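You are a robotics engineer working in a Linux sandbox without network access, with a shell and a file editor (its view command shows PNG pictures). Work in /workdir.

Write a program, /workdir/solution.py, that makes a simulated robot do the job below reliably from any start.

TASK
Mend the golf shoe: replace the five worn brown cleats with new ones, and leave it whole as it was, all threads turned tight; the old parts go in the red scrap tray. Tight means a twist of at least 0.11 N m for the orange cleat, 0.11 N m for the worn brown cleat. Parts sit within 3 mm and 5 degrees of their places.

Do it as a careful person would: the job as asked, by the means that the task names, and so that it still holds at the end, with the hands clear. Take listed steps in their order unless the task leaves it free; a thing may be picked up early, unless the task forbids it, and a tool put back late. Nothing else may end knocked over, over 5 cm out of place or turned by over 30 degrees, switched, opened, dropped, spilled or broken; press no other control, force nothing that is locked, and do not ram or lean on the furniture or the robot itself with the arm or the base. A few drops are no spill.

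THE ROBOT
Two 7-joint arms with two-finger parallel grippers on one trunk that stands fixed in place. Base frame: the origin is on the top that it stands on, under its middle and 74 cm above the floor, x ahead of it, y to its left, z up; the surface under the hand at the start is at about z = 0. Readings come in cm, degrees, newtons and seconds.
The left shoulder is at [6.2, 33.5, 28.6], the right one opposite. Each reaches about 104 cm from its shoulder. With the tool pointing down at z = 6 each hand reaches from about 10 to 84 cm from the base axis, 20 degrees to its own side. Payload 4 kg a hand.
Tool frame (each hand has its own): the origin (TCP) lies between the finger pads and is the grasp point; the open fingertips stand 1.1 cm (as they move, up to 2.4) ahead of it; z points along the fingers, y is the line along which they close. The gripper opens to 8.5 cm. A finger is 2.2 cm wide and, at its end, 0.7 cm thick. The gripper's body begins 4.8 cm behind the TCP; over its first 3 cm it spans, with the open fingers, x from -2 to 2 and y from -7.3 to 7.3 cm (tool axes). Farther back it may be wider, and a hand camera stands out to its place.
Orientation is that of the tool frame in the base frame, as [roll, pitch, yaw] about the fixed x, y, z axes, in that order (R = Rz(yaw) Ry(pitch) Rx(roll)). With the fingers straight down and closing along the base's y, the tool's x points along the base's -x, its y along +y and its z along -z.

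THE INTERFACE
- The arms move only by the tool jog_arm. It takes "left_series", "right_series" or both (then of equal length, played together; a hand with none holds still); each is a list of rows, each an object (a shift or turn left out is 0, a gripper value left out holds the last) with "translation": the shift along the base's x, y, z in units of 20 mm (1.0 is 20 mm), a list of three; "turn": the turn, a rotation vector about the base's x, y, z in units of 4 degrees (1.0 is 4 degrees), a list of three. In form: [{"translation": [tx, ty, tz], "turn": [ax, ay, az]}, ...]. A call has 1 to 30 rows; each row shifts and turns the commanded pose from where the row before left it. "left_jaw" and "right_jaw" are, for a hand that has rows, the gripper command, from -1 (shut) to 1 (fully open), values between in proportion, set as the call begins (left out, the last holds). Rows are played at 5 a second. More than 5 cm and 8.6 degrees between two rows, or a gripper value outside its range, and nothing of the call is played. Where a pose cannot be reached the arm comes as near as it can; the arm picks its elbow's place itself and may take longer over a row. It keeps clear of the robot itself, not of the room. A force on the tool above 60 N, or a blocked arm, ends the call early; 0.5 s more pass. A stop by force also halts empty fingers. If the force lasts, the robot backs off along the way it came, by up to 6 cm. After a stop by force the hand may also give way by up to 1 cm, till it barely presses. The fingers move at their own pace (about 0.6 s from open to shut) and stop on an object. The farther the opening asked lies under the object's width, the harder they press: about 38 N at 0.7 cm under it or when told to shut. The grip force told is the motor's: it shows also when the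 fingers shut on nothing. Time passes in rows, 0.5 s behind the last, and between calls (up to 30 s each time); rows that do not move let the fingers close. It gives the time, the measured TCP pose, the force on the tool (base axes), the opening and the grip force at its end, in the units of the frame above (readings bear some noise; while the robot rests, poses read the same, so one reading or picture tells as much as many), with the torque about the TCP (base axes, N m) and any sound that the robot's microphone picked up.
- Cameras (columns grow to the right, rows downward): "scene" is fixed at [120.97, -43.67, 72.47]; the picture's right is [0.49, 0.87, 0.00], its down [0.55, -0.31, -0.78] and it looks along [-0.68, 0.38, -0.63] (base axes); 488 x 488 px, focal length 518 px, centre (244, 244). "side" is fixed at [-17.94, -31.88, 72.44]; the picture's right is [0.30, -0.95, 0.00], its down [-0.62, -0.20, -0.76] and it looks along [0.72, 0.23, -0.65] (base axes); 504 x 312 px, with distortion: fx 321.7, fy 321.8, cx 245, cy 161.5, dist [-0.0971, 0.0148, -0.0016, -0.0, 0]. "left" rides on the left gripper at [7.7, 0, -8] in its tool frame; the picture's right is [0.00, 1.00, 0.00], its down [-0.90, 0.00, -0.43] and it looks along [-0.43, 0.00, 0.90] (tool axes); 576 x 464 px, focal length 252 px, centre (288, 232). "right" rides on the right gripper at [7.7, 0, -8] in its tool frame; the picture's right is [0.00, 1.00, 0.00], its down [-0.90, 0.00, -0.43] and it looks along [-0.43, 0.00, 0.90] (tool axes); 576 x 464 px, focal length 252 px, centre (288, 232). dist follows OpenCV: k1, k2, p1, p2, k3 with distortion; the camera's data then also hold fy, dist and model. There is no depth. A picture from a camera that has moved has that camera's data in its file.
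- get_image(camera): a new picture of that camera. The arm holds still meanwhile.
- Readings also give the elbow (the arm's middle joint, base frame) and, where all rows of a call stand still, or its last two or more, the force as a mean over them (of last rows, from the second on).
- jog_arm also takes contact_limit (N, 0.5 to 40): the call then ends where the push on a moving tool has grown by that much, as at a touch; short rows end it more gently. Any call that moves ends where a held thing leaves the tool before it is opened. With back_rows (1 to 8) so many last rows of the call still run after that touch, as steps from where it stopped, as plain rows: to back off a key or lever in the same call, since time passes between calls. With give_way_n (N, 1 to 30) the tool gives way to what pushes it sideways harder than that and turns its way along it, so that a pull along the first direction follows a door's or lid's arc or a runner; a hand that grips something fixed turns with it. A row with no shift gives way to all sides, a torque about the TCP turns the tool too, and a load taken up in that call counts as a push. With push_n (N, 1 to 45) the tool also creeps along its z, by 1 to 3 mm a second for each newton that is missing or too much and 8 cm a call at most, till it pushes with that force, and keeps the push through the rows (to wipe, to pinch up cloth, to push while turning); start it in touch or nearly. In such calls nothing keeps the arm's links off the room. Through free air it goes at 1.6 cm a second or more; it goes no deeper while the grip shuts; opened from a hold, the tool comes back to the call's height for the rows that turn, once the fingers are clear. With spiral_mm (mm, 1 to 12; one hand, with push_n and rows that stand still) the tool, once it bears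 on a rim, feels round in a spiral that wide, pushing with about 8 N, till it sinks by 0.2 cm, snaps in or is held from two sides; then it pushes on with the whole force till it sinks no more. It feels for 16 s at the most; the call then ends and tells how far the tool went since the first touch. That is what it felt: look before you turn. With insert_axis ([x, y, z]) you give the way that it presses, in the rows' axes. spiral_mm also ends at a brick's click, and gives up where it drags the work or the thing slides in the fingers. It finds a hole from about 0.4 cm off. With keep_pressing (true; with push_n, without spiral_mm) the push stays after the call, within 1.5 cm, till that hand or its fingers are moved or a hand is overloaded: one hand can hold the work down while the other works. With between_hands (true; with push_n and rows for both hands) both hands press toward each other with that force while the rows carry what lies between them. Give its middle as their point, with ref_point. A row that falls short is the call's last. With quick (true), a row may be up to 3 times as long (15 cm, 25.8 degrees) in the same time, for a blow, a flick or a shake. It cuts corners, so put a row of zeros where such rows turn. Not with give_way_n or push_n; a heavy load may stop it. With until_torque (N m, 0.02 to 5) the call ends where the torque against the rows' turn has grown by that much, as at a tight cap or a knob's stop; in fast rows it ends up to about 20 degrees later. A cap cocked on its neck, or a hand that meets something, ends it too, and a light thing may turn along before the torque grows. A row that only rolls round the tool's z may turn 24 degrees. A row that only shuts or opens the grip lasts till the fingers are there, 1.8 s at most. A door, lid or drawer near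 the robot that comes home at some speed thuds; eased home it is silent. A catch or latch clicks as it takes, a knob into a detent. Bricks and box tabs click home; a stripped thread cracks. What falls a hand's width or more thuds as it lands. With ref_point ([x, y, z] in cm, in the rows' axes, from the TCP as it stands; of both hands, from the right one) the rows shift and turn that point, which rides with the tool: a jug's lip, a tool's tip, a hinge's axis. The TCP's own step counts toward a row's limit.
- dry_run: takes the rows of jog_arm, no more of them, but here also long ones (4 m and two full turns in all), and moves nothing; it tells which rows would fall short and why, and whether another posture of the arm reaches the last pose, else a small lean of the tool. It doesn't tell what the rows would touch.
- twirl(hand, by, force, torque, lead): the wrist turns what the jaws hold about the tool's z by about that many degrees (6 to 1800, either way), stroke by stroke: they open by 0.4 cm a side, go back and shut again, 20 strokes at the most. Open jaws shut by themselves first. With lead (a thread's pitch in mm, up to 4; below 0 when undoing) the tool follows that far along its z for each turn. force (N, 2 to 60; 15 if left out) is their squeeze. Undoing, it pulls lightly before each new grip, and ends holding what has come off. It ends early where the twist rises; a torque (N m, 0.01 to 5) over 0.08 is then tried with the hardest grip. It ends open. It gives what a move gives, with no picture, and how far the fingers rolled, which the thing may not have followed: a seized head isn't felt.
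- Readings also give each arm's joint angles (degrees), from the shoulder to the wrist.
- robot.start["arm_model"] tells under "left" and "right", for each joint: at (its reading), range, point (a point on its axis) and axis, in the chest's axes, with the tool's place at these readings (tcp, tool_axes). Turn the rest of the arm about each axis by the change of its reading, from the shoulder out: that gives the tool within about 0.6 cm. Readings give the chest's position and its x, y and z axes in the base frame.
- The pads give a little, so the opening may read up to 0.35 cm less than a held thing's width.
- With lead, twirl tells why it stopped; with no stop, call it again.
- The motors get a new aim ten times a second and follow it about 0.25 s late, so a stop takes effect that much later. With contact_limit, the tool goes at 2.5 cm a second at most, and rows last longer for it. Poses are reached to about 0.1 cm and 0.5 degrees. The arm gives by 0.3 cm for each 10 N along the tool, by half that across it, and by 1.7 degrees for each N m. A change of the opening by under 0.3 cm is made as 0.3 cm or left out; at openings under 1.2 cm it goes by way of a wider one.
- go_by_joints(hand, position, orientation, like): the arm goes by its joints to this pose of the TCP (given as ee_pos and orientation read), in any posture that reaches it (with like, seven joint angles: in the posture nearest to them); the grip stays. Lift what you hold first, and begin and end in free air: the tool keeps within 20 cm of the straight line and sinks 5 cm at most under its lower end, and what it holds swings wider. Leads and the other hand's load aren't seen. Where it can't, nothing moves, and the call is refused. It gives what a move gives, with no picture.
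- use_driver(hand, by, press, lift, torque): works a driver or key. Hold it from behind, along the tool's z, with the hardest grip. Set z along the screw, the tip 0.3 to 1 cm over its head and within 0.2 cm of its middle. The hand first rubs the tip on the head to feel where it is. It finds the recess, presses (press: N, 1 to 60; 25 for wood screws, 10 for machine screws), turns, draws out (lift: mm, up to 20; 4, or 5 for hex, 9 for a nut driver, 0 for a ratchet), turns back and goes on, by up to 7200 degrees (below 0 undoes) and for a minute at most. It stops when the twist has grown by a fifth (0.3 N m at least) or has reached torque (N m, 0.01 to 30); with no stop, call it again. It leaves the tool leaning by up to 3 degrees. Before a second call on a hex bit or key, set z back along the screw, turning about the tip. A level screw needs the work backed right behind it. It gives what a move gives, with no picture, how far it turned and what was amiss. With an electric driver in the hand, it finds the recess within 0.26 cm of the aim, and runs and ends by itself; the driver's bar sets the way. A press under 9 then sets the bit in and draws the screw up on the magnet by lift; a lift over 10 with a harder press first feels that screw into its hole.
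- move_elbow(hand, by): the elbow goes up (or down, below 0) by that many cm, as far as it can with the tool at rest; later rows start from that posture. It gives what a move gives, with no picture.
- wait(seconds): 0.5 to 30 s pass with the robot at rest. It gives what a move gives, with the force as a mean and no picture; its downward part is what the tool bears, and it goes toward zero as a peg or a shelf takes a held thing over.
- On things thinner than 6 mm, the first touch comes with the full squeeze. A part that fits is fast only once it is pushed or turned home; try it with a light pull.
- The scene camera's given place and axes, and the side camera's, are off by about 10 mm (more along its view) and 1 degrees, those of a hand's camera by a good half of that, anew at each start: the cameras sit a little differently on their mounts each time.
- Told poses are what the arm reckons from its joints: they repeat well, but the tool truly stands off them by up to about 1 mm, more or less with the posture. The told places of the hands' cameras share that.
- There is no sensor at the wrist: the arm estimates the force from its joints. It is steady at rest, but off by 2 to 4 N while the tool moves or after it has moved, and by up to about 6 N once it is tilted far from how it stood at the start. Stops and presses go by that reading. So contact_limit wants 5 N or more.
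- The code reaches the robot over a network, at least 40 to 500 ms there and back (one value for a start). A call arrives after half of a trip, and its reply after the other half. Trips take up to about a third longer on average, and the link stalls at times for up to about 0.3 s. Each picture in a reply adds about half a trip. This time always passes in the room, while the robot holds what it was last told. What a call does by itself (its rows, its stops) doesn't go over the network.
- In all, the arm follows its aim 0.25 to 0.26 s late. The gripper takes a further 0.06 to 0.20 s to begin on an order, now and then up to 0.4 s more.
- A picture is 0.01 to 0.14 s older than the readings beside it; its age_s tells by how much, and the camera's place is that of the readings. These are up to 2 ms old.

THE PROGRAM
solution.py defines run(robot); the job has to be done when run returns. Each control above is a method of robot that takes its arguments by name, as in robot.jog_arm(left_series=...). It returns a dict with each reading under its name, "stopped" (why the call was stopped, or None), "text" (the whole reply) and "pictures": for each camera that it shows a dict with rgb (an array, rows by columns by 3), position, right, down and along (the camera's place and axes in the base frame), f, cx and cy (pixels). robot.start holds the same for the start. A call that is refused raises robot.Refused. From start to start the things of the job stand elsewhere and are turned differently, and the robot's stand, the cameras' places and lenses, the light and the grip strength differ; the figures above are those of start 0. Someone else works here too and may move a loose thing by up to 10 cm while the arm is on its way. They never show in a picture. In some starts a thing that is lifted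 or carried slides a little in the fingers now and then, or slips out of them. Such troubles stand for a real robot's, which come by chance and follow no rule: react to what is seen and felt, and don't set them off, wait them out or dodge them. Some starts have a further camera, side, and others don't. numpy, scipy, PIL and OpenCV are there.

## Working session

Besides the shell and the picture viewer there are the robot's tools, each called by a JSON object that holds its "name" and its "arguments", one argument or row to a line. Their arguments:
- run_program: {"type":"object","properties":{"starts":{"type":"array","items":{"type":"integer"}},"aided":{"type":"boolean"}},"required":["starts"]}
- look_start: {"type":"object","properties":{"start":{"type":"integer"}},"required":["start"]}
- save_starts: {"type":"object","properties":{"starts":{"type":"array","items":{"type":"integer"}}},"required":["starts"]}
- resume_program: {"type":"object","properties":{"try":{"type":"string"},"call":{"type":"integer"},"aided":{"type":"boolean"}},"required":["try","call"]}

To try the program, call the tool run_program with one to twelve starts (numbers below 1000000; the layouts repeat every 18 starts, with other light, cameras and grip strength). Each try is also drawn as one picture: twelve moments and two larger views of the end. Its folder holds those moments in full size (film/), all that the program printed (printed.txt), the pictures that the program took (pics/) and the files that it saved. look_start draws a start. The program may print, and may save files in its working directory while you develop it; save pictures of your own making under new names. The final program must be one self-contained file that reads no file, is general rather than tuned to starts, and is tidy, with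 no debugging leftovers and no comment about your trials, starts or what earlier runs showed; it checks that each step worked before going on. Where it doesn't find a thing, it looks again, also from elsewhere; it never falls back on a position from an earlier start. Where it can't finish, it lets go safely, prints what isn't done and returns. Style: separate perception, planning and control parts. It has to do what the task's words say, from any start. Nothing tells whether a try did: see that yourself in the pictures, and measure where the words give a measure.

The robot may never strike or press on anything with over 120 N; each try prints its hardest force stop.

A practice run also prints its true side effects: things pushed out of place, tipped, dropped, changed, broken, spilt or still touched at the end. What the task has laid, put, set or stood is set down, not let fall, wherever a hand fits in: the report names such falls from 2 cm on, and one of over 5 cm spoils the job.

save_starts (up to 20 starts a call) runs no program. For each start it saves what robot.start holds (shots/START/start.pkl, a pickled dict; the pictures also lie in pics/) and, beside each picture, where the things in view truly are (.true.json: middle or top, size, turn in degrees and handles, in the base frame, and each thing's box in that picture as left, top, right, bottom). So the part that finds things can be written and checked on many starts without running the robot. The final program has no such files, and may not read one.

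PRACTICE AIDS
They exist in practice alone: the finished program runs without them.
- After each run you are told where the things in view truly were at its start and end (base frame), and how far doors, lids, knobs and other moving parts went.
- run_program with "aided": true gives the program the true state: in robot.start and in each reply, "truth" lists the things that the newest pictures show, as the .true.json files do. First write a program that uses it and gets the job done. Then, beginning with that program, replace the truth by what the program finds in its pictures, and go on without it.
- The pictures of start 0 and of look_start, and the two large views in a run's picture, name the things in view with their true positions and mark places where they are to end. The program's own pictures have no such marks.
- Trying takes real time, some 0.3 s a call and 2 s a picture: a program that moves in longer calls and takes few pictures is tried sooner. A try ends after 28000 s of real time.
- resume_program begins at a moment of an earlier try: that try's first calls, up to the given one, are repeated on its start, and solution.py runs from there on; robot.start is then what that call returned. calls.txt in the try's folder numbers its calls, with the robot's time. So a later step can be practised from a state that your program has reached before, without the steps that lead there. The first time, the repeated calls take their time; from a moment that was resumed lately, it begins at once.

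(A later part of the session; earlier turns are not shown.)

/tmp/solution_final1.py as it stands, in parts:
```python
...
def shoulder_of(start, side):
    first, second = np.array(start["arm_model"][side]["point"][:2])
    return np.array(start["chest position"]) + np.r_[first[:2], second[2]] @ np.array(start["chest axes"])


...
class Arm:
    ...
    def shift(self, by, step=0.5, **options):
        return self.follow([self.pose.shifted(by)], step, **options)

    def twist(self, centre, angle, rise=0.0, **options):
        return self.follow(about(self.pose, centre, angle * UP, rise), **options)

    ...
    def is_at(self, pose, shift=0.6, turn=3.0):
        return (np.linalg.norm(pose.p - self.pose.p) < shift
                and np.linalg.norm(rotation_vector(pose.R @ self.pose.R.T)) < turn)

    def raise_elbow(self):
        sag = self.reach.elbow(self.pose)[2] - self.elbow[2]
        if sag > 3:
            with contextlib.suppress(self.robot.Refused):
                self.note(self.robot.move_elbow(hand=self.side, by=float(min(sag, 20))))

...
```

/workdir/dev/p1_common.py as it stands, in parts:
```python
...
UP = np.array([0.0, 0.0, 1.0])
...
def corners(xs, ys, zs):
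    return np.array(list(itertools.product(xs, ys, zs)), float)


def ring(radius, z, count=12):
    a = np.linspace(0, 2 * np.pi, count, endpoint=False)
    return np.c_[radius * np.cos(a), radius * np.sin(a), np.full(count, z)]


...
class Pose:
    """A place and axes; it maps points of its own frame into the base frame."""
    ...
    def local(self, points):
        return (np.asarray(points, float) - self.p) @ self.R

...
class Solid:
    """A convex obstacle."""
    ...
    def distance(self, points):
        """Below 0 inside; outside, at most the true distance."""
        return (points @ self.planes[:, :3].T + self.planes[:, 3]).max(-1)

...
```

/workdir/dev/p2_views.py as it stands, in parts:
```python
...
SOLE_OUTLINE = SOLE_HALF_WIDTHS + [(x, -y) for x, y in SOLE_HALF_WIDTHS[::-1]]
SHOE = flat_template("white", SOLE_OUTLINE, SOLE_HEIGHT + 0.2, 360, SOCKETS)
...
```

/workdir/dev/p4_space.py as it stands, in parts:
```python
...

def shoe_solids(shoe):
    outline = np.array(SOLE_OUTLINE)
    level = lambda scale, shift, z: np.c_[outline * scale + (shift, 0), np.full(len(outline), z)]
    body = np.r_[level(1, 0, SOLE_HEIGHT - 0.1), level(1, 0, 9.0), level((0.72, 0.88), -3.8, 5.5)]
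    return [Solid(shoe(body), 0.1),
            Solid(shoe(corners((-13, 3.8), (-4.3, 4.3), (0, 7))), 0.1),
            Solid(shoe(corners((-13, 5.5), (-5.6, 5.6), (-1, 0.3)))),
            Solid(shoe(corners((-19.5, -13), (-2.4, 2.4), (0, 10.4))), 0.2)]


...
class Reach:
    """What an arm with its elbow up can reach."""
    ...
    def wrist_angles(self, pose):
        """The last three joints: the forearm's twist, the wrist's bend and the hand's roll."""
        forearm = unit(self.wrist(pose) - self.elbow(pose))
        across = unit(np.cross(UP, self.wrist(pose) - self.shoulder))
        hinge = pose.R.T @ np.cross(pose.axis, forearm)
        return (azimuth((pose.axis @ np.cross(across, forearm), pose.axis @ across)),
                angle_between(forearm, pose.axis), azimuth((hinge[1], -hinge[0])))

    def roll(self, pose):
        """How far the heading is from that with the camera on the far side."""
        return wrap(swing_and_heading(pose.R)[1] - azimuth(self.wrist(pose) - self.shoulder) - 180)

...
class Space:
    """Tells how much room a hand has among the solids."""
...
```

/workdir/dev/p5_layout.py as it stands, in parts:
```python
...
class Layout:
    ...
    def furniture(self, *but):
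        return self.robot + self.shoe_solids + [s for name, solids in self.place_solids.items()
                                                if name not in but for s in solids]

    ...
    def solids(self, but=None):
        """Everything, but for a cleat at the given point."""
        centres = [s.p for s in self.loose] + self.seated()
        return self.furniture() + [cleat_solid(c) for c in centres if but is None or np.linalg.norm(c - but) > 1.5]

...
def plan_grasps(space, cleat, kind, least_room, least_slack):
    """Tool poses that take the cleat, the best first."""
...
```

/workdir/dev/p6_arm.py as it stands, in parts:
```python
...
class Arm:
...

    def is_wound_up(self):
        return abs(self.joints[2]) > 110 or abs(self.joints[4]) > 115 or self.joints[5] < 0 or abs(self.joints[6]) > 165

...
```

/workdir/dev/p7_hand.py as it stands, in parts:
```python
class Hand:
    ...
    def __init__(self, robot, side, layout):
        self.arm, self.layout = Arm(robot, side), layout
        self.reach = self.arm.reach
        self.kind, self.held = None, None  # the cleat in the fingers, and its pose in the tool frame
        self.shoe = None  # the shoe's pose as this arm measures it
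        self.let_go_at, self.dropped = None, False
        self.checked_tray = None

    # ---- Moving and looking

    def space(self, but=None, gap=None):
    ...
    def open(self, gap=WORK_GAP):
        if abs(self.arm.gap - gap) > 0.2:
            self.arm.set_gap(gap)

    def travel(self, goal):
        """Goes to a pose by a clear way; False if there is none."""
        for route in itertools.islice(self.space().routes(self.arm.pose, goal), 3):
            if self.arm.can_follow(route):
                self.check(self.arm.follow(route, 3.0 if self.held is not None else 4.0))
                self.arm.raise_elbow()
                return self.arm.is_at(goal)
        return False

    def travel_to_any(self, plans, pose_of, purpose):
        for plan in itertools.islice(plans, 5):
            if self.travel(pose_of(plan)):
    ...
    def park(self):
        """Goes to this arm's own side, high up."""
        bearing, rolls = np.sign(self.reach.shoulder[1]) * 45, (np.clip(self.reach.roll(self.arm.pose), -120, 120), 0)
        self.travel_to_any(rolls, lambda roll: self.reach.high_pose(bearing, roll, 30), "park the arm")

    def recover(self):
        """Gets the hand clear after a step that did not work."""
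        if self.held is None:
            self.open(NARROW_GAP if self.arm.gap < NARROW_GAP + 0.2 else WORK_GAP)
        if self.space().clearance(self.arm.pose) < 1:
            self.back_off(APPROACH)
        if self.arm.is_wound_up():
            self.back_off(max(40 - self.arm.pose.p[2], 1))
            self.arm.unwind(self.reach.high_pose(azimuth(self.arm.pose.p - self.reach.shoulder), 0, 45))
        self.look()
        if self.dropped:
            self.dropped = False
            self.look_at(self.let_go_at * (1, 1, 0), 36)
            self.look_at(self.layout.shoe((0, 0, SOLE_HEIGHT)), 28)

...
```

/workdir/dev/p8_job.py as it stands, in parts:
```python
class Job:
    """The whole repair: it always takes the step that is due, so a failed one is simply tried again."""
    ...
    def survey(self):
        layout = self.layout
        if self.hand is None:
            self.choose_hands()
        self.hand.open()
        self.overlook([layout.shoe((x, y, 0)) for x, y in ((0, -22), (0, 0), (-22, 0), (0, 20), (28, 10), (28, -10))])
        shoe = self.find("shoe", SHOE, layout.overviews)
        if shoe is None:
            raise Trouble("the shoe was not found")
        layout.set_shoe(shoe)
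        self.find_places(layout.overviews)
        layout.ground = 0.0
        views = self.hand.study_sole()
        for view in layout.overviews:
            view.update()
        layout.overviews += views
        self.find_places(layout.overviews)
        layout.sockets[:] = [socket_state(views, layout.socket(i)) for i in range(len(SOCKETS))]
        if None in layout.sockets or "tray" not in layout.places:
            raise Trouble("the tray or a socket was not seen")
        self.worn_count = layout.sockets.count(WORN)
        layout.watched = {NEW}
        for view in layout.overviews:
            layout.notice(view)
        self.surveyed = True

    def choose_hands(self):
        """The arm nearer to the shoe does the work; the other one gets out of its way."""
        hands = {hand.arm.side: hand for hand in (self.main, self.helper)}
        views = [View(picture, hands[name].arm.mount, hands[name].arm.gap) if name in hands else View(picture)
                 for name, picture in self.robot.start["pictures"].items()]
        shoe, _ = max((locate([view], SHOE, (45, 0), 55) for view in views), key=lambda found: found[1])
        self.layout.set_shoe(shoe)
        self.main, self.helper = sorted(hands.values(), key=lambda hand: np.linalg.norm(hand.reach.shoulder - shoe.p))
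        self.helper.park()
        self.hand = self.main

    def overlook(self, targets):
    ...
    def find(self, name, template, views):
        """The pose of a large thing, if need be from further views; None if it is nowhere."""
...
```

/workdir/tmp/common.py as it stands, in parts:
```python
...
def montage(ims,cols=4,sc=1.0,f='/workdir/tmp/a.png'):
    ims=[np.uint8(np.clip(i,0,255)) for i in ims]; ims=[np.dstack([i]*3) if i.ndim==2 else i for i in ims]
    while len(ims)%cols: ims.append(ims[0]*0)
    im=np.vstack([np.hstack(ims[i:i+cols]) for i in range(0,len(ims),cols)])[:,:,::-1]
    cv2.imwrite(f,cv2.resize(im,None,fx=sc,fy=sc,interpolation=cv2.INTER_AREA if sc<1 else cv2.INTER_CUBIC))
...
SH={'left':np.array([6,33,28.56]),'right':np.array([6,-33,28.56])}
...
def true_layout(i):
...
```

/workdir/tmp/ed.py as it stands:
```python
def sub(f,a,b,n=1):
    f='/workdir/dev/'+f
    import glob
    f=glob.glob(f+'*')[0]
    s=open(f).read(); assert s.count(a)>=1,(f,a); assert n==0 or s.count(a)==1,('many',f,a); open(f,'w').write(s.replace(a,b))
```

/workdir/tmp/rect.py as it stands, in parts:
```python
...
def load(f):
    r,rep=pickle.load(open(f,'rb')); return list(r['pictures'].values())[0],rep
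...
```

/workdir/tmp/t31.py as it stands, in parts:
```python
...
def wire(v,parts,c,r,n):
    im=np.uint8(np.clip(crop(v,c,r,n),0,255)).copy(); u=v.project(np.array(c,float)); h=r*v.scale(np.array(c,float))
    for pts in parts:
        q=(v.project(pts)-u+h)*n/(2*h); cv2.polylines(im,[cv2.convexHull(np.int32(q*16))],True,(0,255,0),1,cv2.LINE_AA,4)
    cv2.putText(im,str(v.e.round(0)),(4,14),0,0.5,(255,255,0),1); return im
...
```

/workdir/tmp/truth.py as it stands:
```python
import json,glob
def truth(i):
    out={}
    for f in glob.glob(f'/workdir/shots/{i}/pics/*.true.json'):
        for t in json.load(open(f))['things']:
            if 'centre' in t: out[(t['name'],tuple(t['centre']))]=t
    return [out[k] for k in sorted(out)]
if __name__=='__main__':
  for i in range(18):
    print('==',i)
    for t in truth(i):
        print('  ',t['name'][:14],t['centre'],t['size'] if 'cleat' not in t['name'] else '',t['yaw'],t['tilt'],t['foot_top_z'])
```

```bash
cd /workdir; export OMP_NUM_THREADS=1; ls shots | tr '\n' ' '; cat > tmp/t33.py <<'E'
exec(open('/workdir/tmp/common.py').read())
for i in sorted(int(os.path.basename(d)) for d in glob.glob('/workdir/shots/*')):
    s=pickle.load(open(f'/workdir/shots/{i}/start.pkl','rb')); o=[]
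    for k in ('left','right'):
        P=Pose(np.array(s[k+'_ee_pos']),Rotation.from_euler('xyz',s[k+'_orientation'],degrees=True).as_matrix())
        R=Reach(shoulder_of(s,k)); o.append(f"{k} p{P.p} roll {R.roll(P):5.0f} wa {np.array(R.wrist_angles(P)).round()} j {np.array(s[k+'_joint angles']).round()}")
    print(i,*o,sep=' | ')
E
python tmp/t33.py
```

```text
0 1 10 1012 11 12 13 14 15 16 17 18 19 2 20 21 22 23 24 25 26 27 28 29 3 30 31 32 33 34 35 4 5 6 7 8 9 0 | left p[36.57  8.88 35.38] roll  -142 wa [   0.   83. -142.] j [ 24.  12. -17.  86.   4.  84. 138.] | right p[ 40.69 -21.54  38.07] roll   162 wa [  0.  87. 162.] j [-37.  24. -84.  84.  24.  93. 135.]
1 | left p[46.34 28.37 33.04] roll  -173 wa [   0.   80. -173.] j [-40.  30. -75.  85.  29.  87. 145.] | right p[ 43.78 -14.09  34.59] roll   153 wa [  0.  83. 153.] j [ -3.  20. -42.  80.  13.  85. 141.]
2 | left p[43.45 15.01 34.03] roll  -154 wa [   0.   82. -154.] j [  4.  17. -30.  83.   8.  83. 146.] | right p[ 42.62 -17.26  33.33] roll   157 wa [ -0.  80. 157.] j [-12.  18. -49.  87.  14.  82. 143.]
3 | left p[36.22 10.2  36.5 ] roll  -143 wa [  -0.   85. -143.] j [ 20.  10. -20.  86.   3.  85. 140.] | right p[ 48.88 -23.79  31.25] roll   168 wa [  0.  78. 168.] j [-25.  29. -60.  82.  25.  83. 145.]
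4 | left p[33.87 16.33 39.82] roll  -149 wa [   0.   90. -149.] j [ 20.   2. -11.  88.   0.  90. 149.] | right p[ 49.94 -33.56  24.46] roll  -179 wa [   0.   66. -179.] j [  41.   31.   65.   94.  -29.   74. -150.]
5 | left p[43.98 13.46 34.89] roll  -153 wa [  -0.   84. -153.] j [  3.  19. -34.  79.  10.  85. 143.] | right p[ 46.41 -28.3   31.24] roll   173 wa [ -0.  77. 173.] j [-40.  30. -74.  88.  30.  84. 144.]
6 | left p[35.39 12.67 41.77] roll  -145 wa [   0.   94. -145.] j [ 32.   6.  -2.  80.   0.  94. 145.] | right p[ 42.27 -18.17  35.63] roll   158 wa [ -0.  84. 158.] j [-12.  15. -45.  84.  11.  85. 147.]
7 | left p[44.55 11.31 32.99] roll  -151 wa [  -0.   81. -151.] j [ 10.  21. -28.  80.  10.  82. 142.] | right p[ 34.75 -14.3   38.72] roll   147 wa [ -0.  88. 147.] j [ 13.   5. -22.  87.   2.  88. 145.]
8 | left p[34.39 15.3  38.67] roll  -148 wa [  -0.   88. -148.] j [ 10.   4. -23.  88.   1.  88. 147.] | right p[ 45.68 -29.36  33.75] roll   175 wa [  0.  81. 175.] j [-42.  27. -74.  86.  26.  87. 148.]
9 | left p[35.92 11.26 39.5 ] roll  -144 wa [  -0.   90. -144.] j [ 18.   9. -22.  82.   3.  90. 141.] | right p[ 46.88 -27.48  32.16] roll   172 wa [  0.  79. 172.] j [-35.  27. -66.  86.  24.  83. 149.]
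10 | left p[53.77 -7.99 28.95] roll  -139 wa [  -0.   97. -139.] j [ 37.  49. -11.  34.   9.  97. 136.] | right p[ 39.53 -53.29  37.75] roll  -149 wa [  -0.   88. -149.] j [  -4.   11.   35.   83.   -6.   88. -141.]
11 | left p[34.86 14.05 41.17] roll  -147 wa [  -0.   93. -147.] j [ 15.   5. -20.  82.   2.  93. 145.] | right p[ 47.26 -26.73  31.18] roll   171 wa [ -0.  77. 171.] j [-36.  33. -76.  86.  32.  86. 140.]
12 | left p[35.66 12.2  41.46] roll  -145 wa [   0.   94. -145.] j [ 28.   7.  -8.  79.   1.  94. 144.] | right p[ 40.56 -21.72  36.27] roll   162 wa [ -0.  84. 162.] j [-38.  26. -86.  87.  26.  91. 133.]
13 | left p[42.25 18.12 33.35] roll  -158 wa [   0.   80. -158.] j [ -1.  13. -30.  88.   7.  80. 151.] | right p[ 42.91 -16.46  32.09] roll   156 wa [  0.  78. 156.] j [ -9.  18. -45.  88.  13.  80. 143.]
14 | left p[36.42  9.27 34.76] roll  -142 wa [  -0.   82. -142.] j [ 24.  11. -17.  87.   3.  82. 139.] | right p[ 47.   -27.26  31.75] roll   172 wa [  0.  78. 172.] j [-34.  26. -64.  86.  24.  82. 149.]
15 | left p[34.92 14.05 41.43] roll  -147 wa [   0.   93. -147.] j [ 12.   5. -23.  82.   2.  93. 145.] | right p[ 42.24 -18.01  36.09] roll   158 wa [ -0.  85. 158.] j [-17.  18. -54.  83.  14.  86. 143.]
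16 | left p[36.59  8.96 41.85] roll  -142 wa [   0.   95. -142.] j [ 36.  10.  -2.  74.   0.  95. 142.] | right p[ 34.11 -15.84  40.02] roll   148 wa [ -0.  91. 148.] j [ 14.   3. -18.  87.   1.  91. 148.]
17 | left p[34.45 15.22 41.6 ] roll  -148 wa [  -0.   94. -148.] j [ 12.   4. -22.  83.   1.  94. 146.] | right p[ 35.08 -13.6   41.56] roll   146 wa [ -0.  94. 146.] j [ 12.   6. -25.  81.   3.  94. 144.]
18 | left p[43.05 16.02 35.67] roll  -155 wa [   0.   85. -155.] j [  0.  16. -33.  82.   9.  85. 147.] | right p[ 40.72 -21.39  35.28] roll   161 wa [  0.  83. 162.] j [-23.  13. -52.  89.  10.  83. 151.]
19 | left p[40.56 21.65 34.74] roll  -162 wa [  -0.   82. -162.] j [-12.  10. -36.  90.   6.  82. 156.] | right p[ 43.72 -14.12  33.77] roll   154 wa [ -0.  82. 154.] j [ -1.  19. -39.  82.  12.  83. 142.]
20 | left p[42.54 17.5  32.21] roll  -157 wa [   0.   78. -157.] j [  0.  14. -29.  89.   7.  78. 150.] | right p[ 42.68 -17.26  36.39] roll   157 wa [ -0.  85. 157.] j [-14.  18. -53.  81.  15.  87. 142.]
21 | left p[35.41 12.75 40.77] roll  -145 wa [  -0.   92. -145.] j [ 16.   7. -21.  81.   2.  92. 143.] | right p[ 40.61 -21.64  36.28] roll   162 wa [ -0.  84. 162.] j [-38.  26. -86.  87.  26.  91. 133.]
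22 | left p[44.13 12.79 34.34] roll  -152 wa [   0.   83. -152.] j [ 10.  19. -26.  79.   8.  84. 145.] | right p[ 49.9  -33.55  34.33] roll  -179 wa [   0.   84. -179.] j [  30.   20.   45.   80.  -14.   86. -165.]
23 | left p[44.8  10.23 32.46] roll  -150 wa [  -0.   81. -150.] j [ 12.  22. -27.  79.  10.  82. 141.] | right p[ 42.12 -18.38  35.08] roll   158 wa [ -0.  83. 158.] j [-18.  17. -54.  85.  14.  84. 144.]
24 | left p[36.62  8.62 35.2 ] roll  -141 wa [   0.   83. -141.] j [ 23.  12. -20.  86.   4.  83. 137.] | right p[ 32.22 -19.51  41.87] roll   153 wa [  0.  94. 153.] j [ 28.  -3.   1.  89.   0.  94. 153.]
25 | left p[35.96 11.16 41.35] roll  -144 wa [  -0.   94. -144.] j [ 27.   8. -11.  78.   2.  94. 142.] | right p[ 42.44 -17.58  32.43] roll   157 wa [ -0.  78. 157.] j [-12.  17. -46.  88.  13.  80. 144.]
26 | left p[43.04 16.14 31.62] roll  -156 wa [  -0.   77. -156.] j [-10.  20. -49.  88.  15.  79. 140.] | right p[ 46.01 -28.97  35.38] roll   174 wa [ -0.  84. 174.] j [-42.  30. -80.  82.  30.  91. 145.]
27 | left p[43.65 14.37 34.58] roll  -154 wa [  -0.   83. -154.] j [  6.  17. -27.  81.   8.  84. 146.] | right p[ 33.62 -16.94  41.75] roll   150 wa [ -0.  94. 150.] j [ 19.   1. -11.  85.   0.  94. 150.]
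28 | left p[45.7  -5.13 40.58] roll  -136 wa [   0.  107. -136.] j [ 43.  36.  -3.  37.   2. 107. 135.] | right p[ 37.54 -50.2   40.96] roll  -151 wa [  -0.   93. -151.] j [  -2.    6.   32.   82.   -3.   93. -147.]
29 | left p[36.22 10.07 37.84] roll  -143 wa [  -0.   88. -143.] j [ 19.  10. -22.  83.   4.  88. 139.] | right p[ 43.23 -15.52  31.31] roll   155 wa [ -0.  77. 155.] j [ -6.  19. -42.  88.  13.  78. 142.]
30 | left p[35.93 11.15 36.61] roll  -144 wa [   0.   85. -144.] j [ 18.   9. -21.  86.   3.  85. 141.] | right p[ 40.63 -21.49  36.85] roll   162 wa [ -0.  85. 162.] j [-35.  20. -74.  86.  19.  88. 141.]
31 | left p[36.26  9.98 40.74] roll  -143 wa [   0.   93. -143.] j [ 30.   9.  -8.  78.   1.  93. 142.] | right p[ 33.43 -17.32  41.88] roll   150 wa [ -0.  94. 150.] j [ 20.   1.  -9.  86.   0.  94. 150.]
32 | left p[34.77 14.38 40.58] roll  -147 wa [   0.   92. -147.] j [ 15.   5. -20.  84.   2.  92. 146.] | right p[ 31.92 -19.94  39.63] roll   153 wa [ -0.  90. 153.] j [ 34.  -3.   7.  93.   0.  90. 153.]
33 | left p[36.58  8.91 41.25] roll  -142 wa [  -0.   94. -142.] j [ 32.  11.  -7.  75.   1.  94. 141.] | right p[ 38.44 -25.42  38.69] roll   167 wa [  0.  88. 167.] j [124. -29.  74.  91.  28.  97. 132.]
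34 | left p[35.41 12.77 37.21] roll  -145 wa [  -0.   86. -145.] j [ 11.   7. -27.  88.   3.  86. 142.] | right p[ 41.92 -18.85  36.52] roll   158 wa [ -0.  85. 158.] j [-21.  18. -58.  83.  15.  87. 144.]
35 | left p[33.52 17.08 40.05] roll  -150 wa [   0.   90. -150.] j [ 27.   0.  -3.  89.   0.  90. 150.] | right p[ 44.17 -12.81  31.6 ] roll   152 wa [  0.  79. 152.] j [  2.  21. -38.  83.  13.  80. 140.]
1012 | left p[41.83 19.08 33.54] roll  -159 wa [   0.   80. -159.] j [-24.  20. -64.  88.  18.  83. 140.] | right p[ 49.89 -33.55  33.5 ] roll  -179 wa [   0.   82. -179.] j [-41.  32. -71.  79.  30.  90. 153.]
```

```bash
cd /workdir; export OMP_NUM_THREADS=1; cp -r dev /tmp/dev_v5; cat > tmp/e.py <<'E'
exec(open('tmp/ed.py').read())
sub('p4','''def shoe_solids(shoe):
    outline = np.array(SOLE_OUTLINE)
''','''def shoe_solids(shoe):
    """The shoe, its stand, and the post, arm and screw of the stand's clamp at the heel."""
    outline = np.array(SOLE_OUTLINE)
''')
sub('p4','''    return [Solid(shoe(body), 0.1),
            Solid(shoe(corners((-13, 3.8), (-4.3, 4.3), (0, 7))), 0.1),
            Solid(shoe(corners((-13, 5.5), (-5.6, 5.6), (-1, 0.3)))),
            Solid(shoe(corners((-19.5, -13), (-2.4, 2.4), (0, 10.4))), 0.2)]
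''','''    stand = [corners((-13, 3.8), (-4.3, 4.3), (0, 7)), corners((-14, 5.4), (-5.1, 5.1), (-1, 0.25))]
    clamp = [corners((-16.6, -15.4), (-0.5, 0.5), (1.4, 8.8)), corners((-16, -12), (-0.5, 0.5), (1.4, 3.0)),
             np.roll(np.r_[ring(1.3, -18.9), ring(1.3, -13)], 1, axis=1) + 8.1 * UP]
    return [Solid(shoe(points), 0.1) for points in [body] + stand + clamp]
''')
sub('p6','''    def is_wound_up(self):
''','''    def ease_wrist(self):
        """Rolls the hand back if it stands so near the last joint's stop that its heading hides which way that lies."""
        if abs(self.reach.roll(self.pose)) > 165:
            self.twist(self.pose.p, 40 * np.sign(self.joints[6] * self.reach.shoulder[1]), contact_limit=15)

    def is_wound_up(self):
''')
sub('p7','''        self.checked_tray = None

    # ---- Moving''','''        self.checked_tray = None
        self.failed_travels = 0  # in a row

    # ---- Moving''')
sub('p7','''                self.arm.raise_elbow()
                return self.arm.is_at(goal)
        return False
''','''                self.arm.raise_elbow()
                self.failed_travels = 0
                return self.arm.is_at(goal)
        self.failed_travels += 1
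        return False
''')
sub('p7','''        if self.arm.is_wound_up():
''','''        if self.arm.is_wound_up() or self.failed_travels > 8:
''')
sub('p8','''        shoe = self.find("shoe", SHOE, layout.overviews)
        if shoe is None:
''','''        shoe = self.find("shoe", SHOE, layout.overviews) if layout.overviews else None
        if shoe is None:
''')
sub('p8','''        self.helper.park()
        self.hand = self.main
''','''        for hand in hands.values():
            hand.arm.shift(max(self.layout.ground + 4 - hand.arm.pose.p[2], 0) * UP, 2.0)
            hand.arm.ease_wrist()
        self.helper.park()
        self.hand = self.main
''')
E
python tmp/e.py; cat > tmp/t34.py <<'E'
exec(open('/workdir/tmp/common.py').read())
i=int(sys.argv[1]); up={'u':np.eye(3),'d':np.diag([1.,-1,-1])}[sys.argv[2]]; kind=sys.argv[3]
L,C,side=true_layout(i); L.loose=[]; other='left' if side=='right' else 'right'
print(i,side,L.shoe.p,L.shoe.yaw,L.shoe.local(L.places['tray'].p))
for y in np.arange(-7.2,7.3,1.2):
    row=''
    for x in np.arange(-22.5,-10,1.2):
        p=L.shoe((x,y,0.9 if sys.argv[2]=='u' else 0.45))
        if min(s.distance(p+ring(1.25,0)).min() for s in L.furniture())<-0.15: row+=' #'; continue
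        c=Pose(p,up); r='X'
        for (k,(gap,room,slack)),a in itertools.product(enumerate(Job.GRASP_LEVELS),(side,other)):
            if next(plan_grasps(Space(Reach(SH[a]),L.solids(p),gap),c,kind,room,slack),None):
                r=('.1234' if a==side else 'habcd')[k]; break
        row+=' '+r
    print('%5.1f'%y,row,flush=True)
E
(time python tmp/t34.py 1 d worn > tmp/o1.txt) & (timeout 560 python tmp/t34.py 1 u worn > tmp/o2.txt); wait; cat tmp/o1.txt tmp/o2.txt
```

```text
Still running in the background as job /tmp/bash_jobs.1000/04536727eaaf (pid 6658).
```

```bash
cd /workdir; cat /tmp/bash_jobs.1000/04536727eaaf/rc /tmp/bash_jobs.1000/04536727eaaf/stderr; cat tmp/o1.txt tmp/o2.txt; diff -r dev /tmp/dev_v5
```

```text
0

real	13m29.985s
user	12m25.270s
sys	0m55.116s
1 left [50.   3.5  0. ] -180.0 [-30.   0.   0.]
 -7.2  . . . . . . . . . . .
 -6.0  3 3 1 . . . . . . . .
 -4.8  # 3 2 . . . 3 . # # #
 -3.6  3 3 3 . . 1 4 # # # #
 -2.4  3 3 3 1 1 1 X # # # #
 -1.2  3 3 4 3 3 3 X # # # #
  0.0  3 3 4 4 4 4 X # # # #
  1.2  3 3 4 c c 4 X # # # #
  2.4  3 3 4 a c 4 X # # # #
  3.6  3 3 3 a a a d # # # #
  4.8  # c 3 h h h c c # # #
  6.0  c 3 a h h h h h h c 4
  7.2  h . . . . h h h h h h
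1 left [50.   3.5  0. ] -180.0 [-30.   0.   0.]
 -7.2  . . . . . . . . . . .
 -6.0  3 . 1 . . . . . . . .
 -4.8  # 3 2 . . . . . # # #
 -3.6  . 3 3 . . 1 4 # # # #
 -2.4  . 3 3 . 1 1 X # # # #
 -1.2  . 3 4 2 3 3 X # # # #
  0.0  . 3 4 4 4 4 X # # # #
  1.2  . 3 4 c c 4 X # # # #
  2.4  h 3 4 a a c X # # # #
  3.6  . c 3 h h a d # # # #
diff -r dev/p4_space.py /tmp/dev_v5/p4_space.py
8d7
<     """The shoe, its stand, and the post, arm and screw of the stand's clamp at the heel."""
12,15c11,14
<     stand = [corners((-13, 3.8), (-4.3, 4.3), (0, 7)), corners((-14, 5.4), (-5.1, 5.1), (-1, 0.25))]
<     clamp = [corners((-16.6, -15.4), (-0.5, 0.5), (1.4, 8.8)), corners((-16, -12), (-0.5, 0.5), (1.4, 3.0)),
<              np.roll(np.r_[ring(1.3, -18.9), ring(1.3, -13)], 1, axis=1) + 8.1 * UP]
<     return [Solid(shoe(points), 0.1) for points in [body] + stand + clamp]
---
>     return [Solid(shoe(body), 0.1),
>             Solid(shoe(corners((-13, 3.8), (-4.3, 4.3), (0, 7))), 0.1),
>             Solid(shoe(corners((-13, 5.5), (-5.6, 5.6), (-1, 0.3)))),
>             Solid(shoe(corners((-19.5, -13), (-2.4, 2.4), (0, 10.4))), 0.2)]
diff -r dev/p6_arm.py /tmp/dev_v5/p6_arm.py
97,101d96
<     def ease_wrist(self):
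<         """Rolls the hand back if it stands so near the last joint's stop that its heading hides which way that lies."""
<         if abs(self.reach.roll(self.pose)) > 165:
<             self.twist(self.pose.p, 40 * np.sign(self.joints[6] * self.reach.shoulder[1]), contact_limit=15)
< 
diff -r dev/p7_hand.py /tmp/dev_v5/p7_hand.py
15d14
<         self.failed_travels = 0  # in a row
52d50
<                 self.failed_travels = 0
54d51
<         self.failed_travels += 1
96c93
<         if self.arm.is_wound_up() or self.failed_travels > 8:
---
>         if self.arm.is_wound_up():
diff -r dev/p8_job.py /tmp/dev_v5/p8_job.py
78c78
<         shoe = self.find("shoe", SHOE, layout.overviews) if layout.overviews else None
---
>         shoe = self.find("shoe", SHOE, layout.overviews)
106,108d105
<         for hand in hands.values():
<             hand.arm.shift(max(self.layout.ground + 4 - hand.arm.pose.p[2], 0) * UP, 2.0)
<             hand.arm.ease_wrist()
```

```bash
cd /workdir; cat tmp/t29.py tmp/t31.py tmp/t32.py; ls runs/018_start1009/pics | wc -l;  ls runs/018_start1009/pics | head -100 | tr '\n' ' '
```

```text
exec(open('/workdir/tmp/common.py').read())
def plain_views(run):
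    out=[]
    for f in sorted(glob.glob(f'/workdir/runs/{run}/pics/*.json')):
        p=json.load(open(f)); 
        if 'position' not in p: continue
        p['rgb']=cv2.imread(f[:-5]+'.png')[:,:,::-1]; v=View(p); v.name=f.split('/')[-1][:-5]; out.append(v)
    return out
if __name__=='__main__':
    print(json.load(open(sorted(glob.glob('/workdir/runs/018_start1009/pics/*.json'))[9])))
    V=plain_views('018_start1009'); c=np.array([65.3,1.1,4]); shoe=Pose.flat(50,3.5,180)
    good=[]
    for v in V:
        u=v.project(c); d=np.linalg.norm(v.camera.p-c)
        if 60<u[0]<516 and 60<u[1]<300 and d<32 and v.camera.local(c)[2]>0 and all(np.linalg.norm(v.camera.p-w.camera.p)>5 for w in good): good.append(v)
    print([(v.name,v.camera.p.round(0)) for v in good])
    ims=[]
    for v in good[:12]:
        im=crop(v,c,9,380); cv2.putText(im,v.name,(4,14),0,0.5,(255,255,0),1); ims.append(im)
    montage(ims,4,1)
exec(open('/workdir/tmp/common.py').read())
H=pickle.load(open('/workdir/tmp/heel.pkl','rb')); V=[]
for run,i,e,im,p,R in H:
    v=View(dict(rgb=np.uint8(np.clip(im,0,255)),position=p,right=R[:,0],down=R[:,1],along=R[:,2],f=251.9,cx=288,cy=232)); v.e=e; V.append(v)
def wire(v,parts,c,r,n):
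    im=np.uint8(np.clip(crop(v,c,r,n),0,255)).copy(); u=v.project(np.array(c,float)); h=r*v.scale(np.array(c,float))
    for pts in parts:
        q=(v.project(pts)-u+h)*n/(2*h); cv2.polylines(im,[cv2.convexHull(np.int32(q*16))],True,(0,255,0),1,cv2.LINE_AA,4)
    cv2.putText(im,str(v.e.round(0)),(4,14),0,0.5,(255,255,0),1); return im
if __name__=='__main__':
    rod=lambda r,x0,x1,z: np.vstack([ring(r,x)[:,[2,0,1]] for x in (x0,x1)])+(0,0,z)
    parts=eval(sys.argv[1])
    V.sort(key=lambda v:v.e[2]/np.linalg.norm(v.e-(-16,0,5)))
    sel=V[:8]+V[8::max(1,(len(V)-8)//4)][:4]
    montage([wire(v,parts,(-15,0,5),8,380) for v in sel],4,1)
import sys; sys.argv=sys.argv[:1]; __name__='x'
exec(open('/workdir/tmp/t31.py').read())
rod=lambda r,x0,x1,z: np.vstack([ring(r,x)[:,[2,0,1]] for x in (x0,x1)])+(0,0,z)
outline = np.array(SOLE_OUTLINE); level = lambda scale, shift, z: np.c_[outline * scale + (shift, 0), np.full(len(outline), z)]
parts=[rod(1.25,-18.9,-17.7,8.1),corners((-16.6,-15.4),(-.5,.5),(2.2,8.8)),corners((-16,-12),(-.5,.5),(1.4,3.0)),corners((-14.1,5.5),(-5.1,5.1),(0,0.4)),rod(1.3,-14.4,-13,8.1)]
V.sort(key=lambda v:v.e[2]/np.linalg.norm(v.e-(-16,0,5)))
sel=[V[i] for i in (0,1,2,3,5,8)]
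A=[wire(v,parts,(-15,0,5),8,380) for v in sel]
body = np.r_[level(1, 0, SOLE_HEIGHT - 0.1), level(1, 0, 9.0), level((0.72, 0.88), -3.8, 5.5)]
B=[wire(v,[body,corners((-13, 3.8), (-4.3, 4.3), (0, 7)),parts[3]],(-3,0,5),19,380) for v in sel]
montage(A+B,4,1)
372
000_left.json 000_left.png 000_right.json 000_right.png 000_scene.json 000_scene.png 000_side.json 000_side.png 008_left.json 008_left.png 011_left.json 011_left.png 015_left.json 015_left.png 018_left.json 018_left.png 022_left.json 022_left.png 026_left.json 026_left.png 030_left.json 030_left.png 033_left.json 033_left.png 039_left.json 039_left.png 043_left.json 043_left.png 046_left.json 046_left.png 053_left.json 053_left.png 062_left.json 062_left.png 065_left.json 065_left.png 073_left.json 073_left.png 076_left.json 076_left.png 083_left.json 083_left.png 088_left.json 088_left.png 095_left.json 095_left.png 123_left.json 123_left.png 125_left.json 125_left.png 133_left.json 133_left.png 136_left.json 136_left.png 140_left.json 140_left.png 141_left.json 141_left.png 146_left.json 146_left.png 149_left.json 149_left.png 153_left.json 153_left.png 156_left.json 156_left.png 166_left.json 166_left.png 187_left.json 187_left.png 193_left.json 193_left.png 220_left.json 220_left.png 222_left.json 222_left.png 230_left.json 230_left.png 233_left.json 233_left.png 236_left.json 236_left.png 239_left.json 239_left.png 247_left.json 247_left.png 253_left.json 253_left.png 264_left.json 264_left.png 283_left.json 283_left.png 289_left.json 289_left.png 315_left.json 315_left.png 318_left.json 318_left.png 321_left.json 321_left.png 
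```

```bash
cd /workdir; grep -l "slipped" runs/*/printed.txt | while read f; do echo $f $(grep -c slipped $f) "|" $(tail -2 $f | cut -c1-90 | tr '\n' ' '); done; ls runs | cut -c1-3 | uniq -c | tr '\n' ' '
```

```text
runs/014_start10/printed.txt 1 | Not done - empty sockets: 1 calls 886 pics 196 sim 1567s real 1370s cpu 182s
runs/014_start11/printed.txt 1 | Done: all cleats are new and tight, the worn ones are in the tray. calls 1128 pics 268 sim 1983s real 1829s cpu 204s
runs/014_start16/printed.txt 2 | Done: all cleats are new and tight, the worn ones are in the tray. calls 656 pics 127 sim 1177s real 1074s cpu 124s
runs/015_start10/printed.txt 1 | Done: all cleats are new and tight, the worn ones are in the tray. calls 590 pics 100 sim 1077s real 956s cpu 109s
runs/015_start11/printed.txt 1 | Done: all cleats are new and tight, the worn ones are in the tray. calls 645 pics 115 sim 1328s real 1168s cpu 155s
runs/015_start12/printed.txt 2 | Not done - empty sockets: 1; worn cleats not in the tray: 1 calls 1205 pics 267 sim 1905s real 1739s cpu 298s
runs/017_start11/printed.txt 1 | Done: all cleats are new and tight, the worn ones are in the tray. calls 609 pics 100 sim 1246s real 1309s cpu 113s
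runs/017_start12/printed.txt 1 | Done: all cleats are new and tight, the worn ones are in the tray. calls 544 pics 84 sim 1021s real 1111s cpu 95s
runs/017_start16/printed.txt 3 | Done: all cleats are new and tight, the worn ones are in the tray. calls 682 pics 114 sim 1203s real 1339s cpu 121s
runs/017_start2/printed.txt 1 | Done: all cleats are new and tight, the worn ones are in the tray. calls 599 pics 95 sim 1170s real 1276s cpu 111s
runs/017_start7/printed.txt 1 | Done: all cleats are new and tight, the worn ones are in the tray. calls 535 pics 83 sim 1148s real 1221s cpu 97s
runs/018_start1008/printed.txt 2 | Setback: the cleat has slipped out of the fingers Done: all cleats are new and tight, the worn ones are in the tray.
runs/018_start1009/printed.txt 3 | Setback: the cleat has slipped out of the fingers Not done - worn cleats not seen in the tray: 1
runs/018_start1018/printed.txt 1 | Setback: the cleat has slipped out of the fingers Done: all cleats are new and tight, the worn ones are in the tray.
      1 002       1 003       1 005       1 006       1 007       1 008       1 009       1 010       3 011       6 012       1 013      12 014      10 015       1 016      12 017      12 018 
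```

```bash
cd /workdir; export OMP_NUM_THREADS=1; timeout 200 python tmp/t29.py | cut -c1-1500
```

```text
{'position': [50.28, 3.53, 42.42], 'right': [-0.9843, 0.1764, -0.0053], 'down': [0.174, 0.9747, 0.1398], 'along': [0.0298, 0.1367, -0.9902], 'f': 251.9, 'cx': 288.0, 'cy': 232.0, 'age_s': 0.038}
[('039_left', array([66.,  1., 30.])), ('166_left', array([66., 12., 23.])), ('187_left', array([68.,  4., 25.])), ('220_left', array([78.,  6., 18.])), ('315_left', array([78., -1., 28.])), ('325_left', array([72.,  1., 31.])), ('330_left', array([63., 15., 30.])), ('336_left', array([70., 17., 31.])), ('342_left', array([62., -4., 19.])), ('347_left', array([ 48., -14.,  18.])), ('351_left', array([ 51., -11.,  24.])), ('355_left', array([ 63., -10.,  27.])), ('384_right', array([ 68., -14.,  20.])), ('412_left', array([60., 11., 31.])), ('864_left', array([71., 25., 14.]))]
```

View /workdir/tmp/a.png

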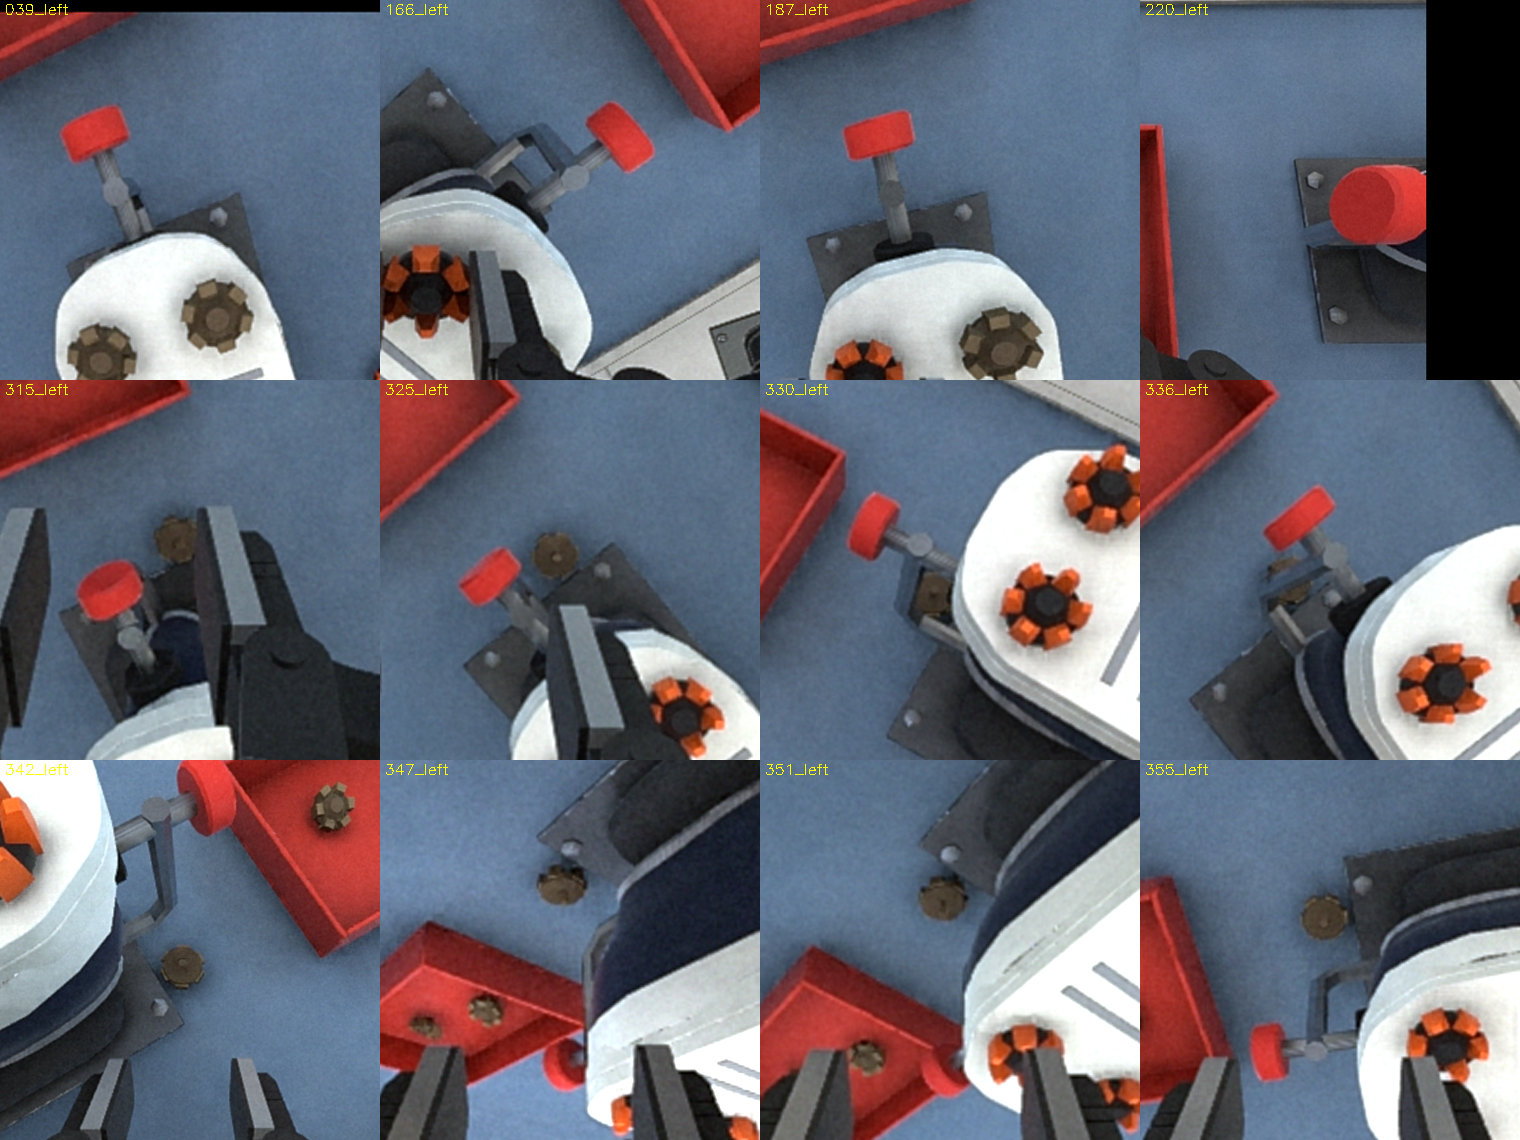

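```bash
cd /workdir; export OMP_NUM_THREADS=1; cat > tmp/t35.py <<'E'
import sys; a=sys.argv[1]; sys.argv=sys.argv[:1]; __name__='x'
exec(open('/workdir/tmp/t31.py').read())
def stadium(x0,x1,r,z0,z1): return np.vstack([ring(r,z,16)+(x,0,0) for x in (x0+r,x1-r) for z in (z0,z1)])
outline = np.array(SOLE_OUTLINE); level = lambda scale, shift, z: np.c_[outline * scale + (shift, 0), np.full(len(outline), z)]
parts=eval(a)
V.sort(key=lambda v:v.e[2]/np.linalg.norm(v.e-(-10,0,3)))
sel=V[:6]
def w2(v,c,r,n):
    v.image=255*(np.clip(v.image,0,255)/255)**0.6
    return wire(v,parts,c,r,n)
montage([w2(v,(-8,0,4),11,500) for v in sel],3,1)
E
timeout 200 python tmp/t35.py "[stadium(-12.6,3.8,3.6,0.4,0.41),level(1,0,9.0),corners((-14.1,5.5),(-5.1,5.1),(0,0.35))]"; cat dev/p3*.py | sed -n 95,220p
```

```text
    return pose_of(x), float(now @ now)


def squared_misfit(patches, pose):
    return sum(np.sum(patch.misfit(pose) ** 2) for patch in patches)


def best_fit(patches, guesses, keep=2, **options):
    """Fits the most promising guesses; gives the best pose and its worst match."""
    promising = sorted(guesses, key=lambda g: squared_misfit(patches, g))[:keep]
    pose, _ = min((fit_cleat(patches, g, **options) for g in promising), key=lambda fit: fit[1])
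    return pose, min(patch.match(pose) for patch in patches)


def spins(centre, axis):
    return [Pose(centre, look_along(axis) @ turn_z(spin)) for spin in (0, 15, 30, 45)]


def centred_patch(view, centre, kind, solids=()):
    """A patch whose middle has been moved across the line of sight onto the cleat's colours."""
    patch = Patch(view, centre, kind, solids)
    for _ in range(3):
        middle, area = patch.middle()
        if area < 0.3:
            break
        patch = Patch(view, middle, kind, solids)
    return patch


def triangulate(patches):
    """The point nearest to the patches' lines of sight."""
    flatten = [np.eye(3) - np.outer(p.frame.axis, p.frame.axis) + 1e-3 * np.eye(3) for p in patches]
    return np.linalg.solve(sum(flatten), sum(f @ p.frame.p for f, p in zip(flatten, patches)))


def find_cleat(views, near, kind, solids):
    """The pose of a loose cleat, however it lies, from views from different sides; and its match."""
    centre = triangulate([centred_patch(view, near, kind) for view in views])
    axes = [UP, -UP] + [turn_z(bearing) @ turn_about([0, lean, 0]) @ UP
                        for lean in (27, 58, 90, 125, 155) for bearing in range(0, 360, 30)]
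    patches = [Patch(view, centre, kind, solids) for view in views]
    guesses = [min(spins(centre, axis), key=lambda g: squared_misfit(patches, g)) for axis in axes]
    pose, _ = best_fit(patches, guesses, 10)
    patches = [Patch(view, pose.p, kind, solids) for view in views]
    pose, match = best_fit(patches, [pose])
    plumb = UP * np.sign(pose.axis[2])
    lean = angle_between(pose.axis, plumb)
    if lean < 22:
        level, level_match = best_fit(patches, spins(pose.p, plumb), 1, leeway=(1, 1, 1, 0.01, 0.01))
        if lean < 10 or squared_misfit(patches, level) < 1.3 * squared_misfit(patches, pose):
            return level, level_match
    return pose, match


def find_again(view, cleat, kind, solids=(), rise=0.03):
    """A cleat that lies as before, at about the same height and place; and its match."""
    guesses = [g for d in np.r_[ring(0.4, 0, 6), np.zeros((1, 3))] for g in spins(cleat.p + d, cleat.axis)]
    return best_fit([Patch(view, cleat.p, kind, solids)], guesses, leeway=(1, 1, rise, 2, 2))


def spot_cleats(view, kind, low, high, z, step=0.25):
    """Places at height z, between two corners, where the view shows something like a cleat."""
    x, y = np.meshgrid(np.arange(low[0], high[0], step), np.arange(low[1], high[1], step))
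    points = np.dstack([x, y, np.full_like(x, z)])
    u, v = np.meshgrid(*[np.arange(-10, 11) * step] * 2)
    disc, rim = np.hypot(u, v) < 1.2, abs(np.hypot(u, v) - 2.15) < 0.3
    mean = lambda layer, part: cv2.filter2D(layer, -1, np.float32(part / part.sum()))
    colour = lambda name: view.sample(view.colour(name) * view.free, points)
    brown, orange, on_red = colour("brown"), colour("orange"), mean(colour("red"), rim) > 0.35
    if kind == WORN:
        on_ground = mean(np.minimum(colour("blue") + colour("red") + colour("white"), 1), rim) > 0.7
        score = np.where(on_red, mean(brown - orange, disc) - 0.05,
                         on_ground * (mean(brown - 3 * orange, disc) - mean(brown, rim) - 0.15))
    else:
        dark, whole = colour("black") * (1 - brown), mean(view.sample(view.free, points), rim) > 0.99
        sides = [mean(dark, rim & (u * dx + v * dy > 1.5)) for dx, dy, _ in ring(1, 0, 8)]
        upside_down = (mean(dark + orange, disc) - np.max(sides, axis=0) - 0.25) * (whole & ~on_red)
        score = np.maximum(1.6 * (mean(orange, disc) - mean(orange, rim) - on_red * mean(brown, disc)), upside_down)
    score = cv2.GaussianBlur(np.float32(score), (0, 0), 1.5)
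    peaks = (score > 0.22) & (score >= cv2.dilate(score, np.uint8(np.hypot(u, v) < 2.1)))
    return [p for p in points[peaks] if is_plain(view, p)]


def is_plain(view, point):
    """Whether the view is near and steep enough to show a cleat at the point."""
    return view.scale(point) > 3.5 and angle_between(view.camera.p - point, UP) < 65


def socket_state(views, socket):
    """What a socket holds, or None if no view shows it."""
    points, amounts = socket + np.r_[ring(0.85, 0.5, 18), ring(1.0, 0.5, 18)], []
    for view in views:
        if view.sample(view.free, points).mean() > 0.7:
            amounts.append([view.sample(view.colour(name), points).mean() for name in ("orange", "brown", "white")])
    return (NEW, WORN, EMPTY)[int(np.argmax(np.mean(amounts, axis=0) * (1.5, 1, 1)))] if amounts else None


def calibrate(views, shoe):
    """Finds the camera's mount and the shoe's pose from the cleats on the sole; gives that pose and the misfit."""
    mount, seats = views[0].mount, np.c_[SOCKETS, np.full(len(SOCKETS), SOLE_HEIGHT + HEAD_HALF)]
    sightings = []
    for view, seat in itertools.product(views, seats):
        centre = shoe(seat)
        if view.sample(view.free, centre + ring(1.5, 0)).min() > 0.5 and angle_between(view.camera.p - centre, UP) < 62:
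            patch = max((centred_patch(view, centre, kind) for kind in (NEW, WORN)),
                        key=lambda p: (p.layers[..., 0] * p.weight).sum())
            across = look_along(patch.frame.axis)
            pose, match = best_fit([patch], spins(patch.frame.p, UP), 1, leeway=(1, 1, 0.02, 0.3, 0.3), axes=across)
            if match > 0.85:
                sightings.append((view, seat, view.project(pose.p)))
    if len(sightings) < 10:
        raise Trouble("too few cleats seen on the sole")

    def pixel_errors(x):
        correction, sole = Pose(x[:3], turn_about(x[3:6])), Pose.flat(*x[6:])
        return np.array([view.project(sole(seat), view.told @ correction) - pixel for view, seat, pixel in sightings])

    def residuals(x):
        return np.r_[pixel_errors(x).ravel() / 0.5, x[:3] / 0.6, x[3:6] / 0.7, x[9] / 0.1]

    first = np.r_[mount.error, shoe.p[:2], shoe.yaw, 0]
    x = least_squares(residuals, least_squares(residuals, first).x, loss="soft_l1").x
    mount.error, mount.known = x[:6], True
    for view in views:
        view.update()
    return Pose.flat(*x[6:]), float(np.median(np.linalg.norm(pixel_errors(x), axis=1)))
```

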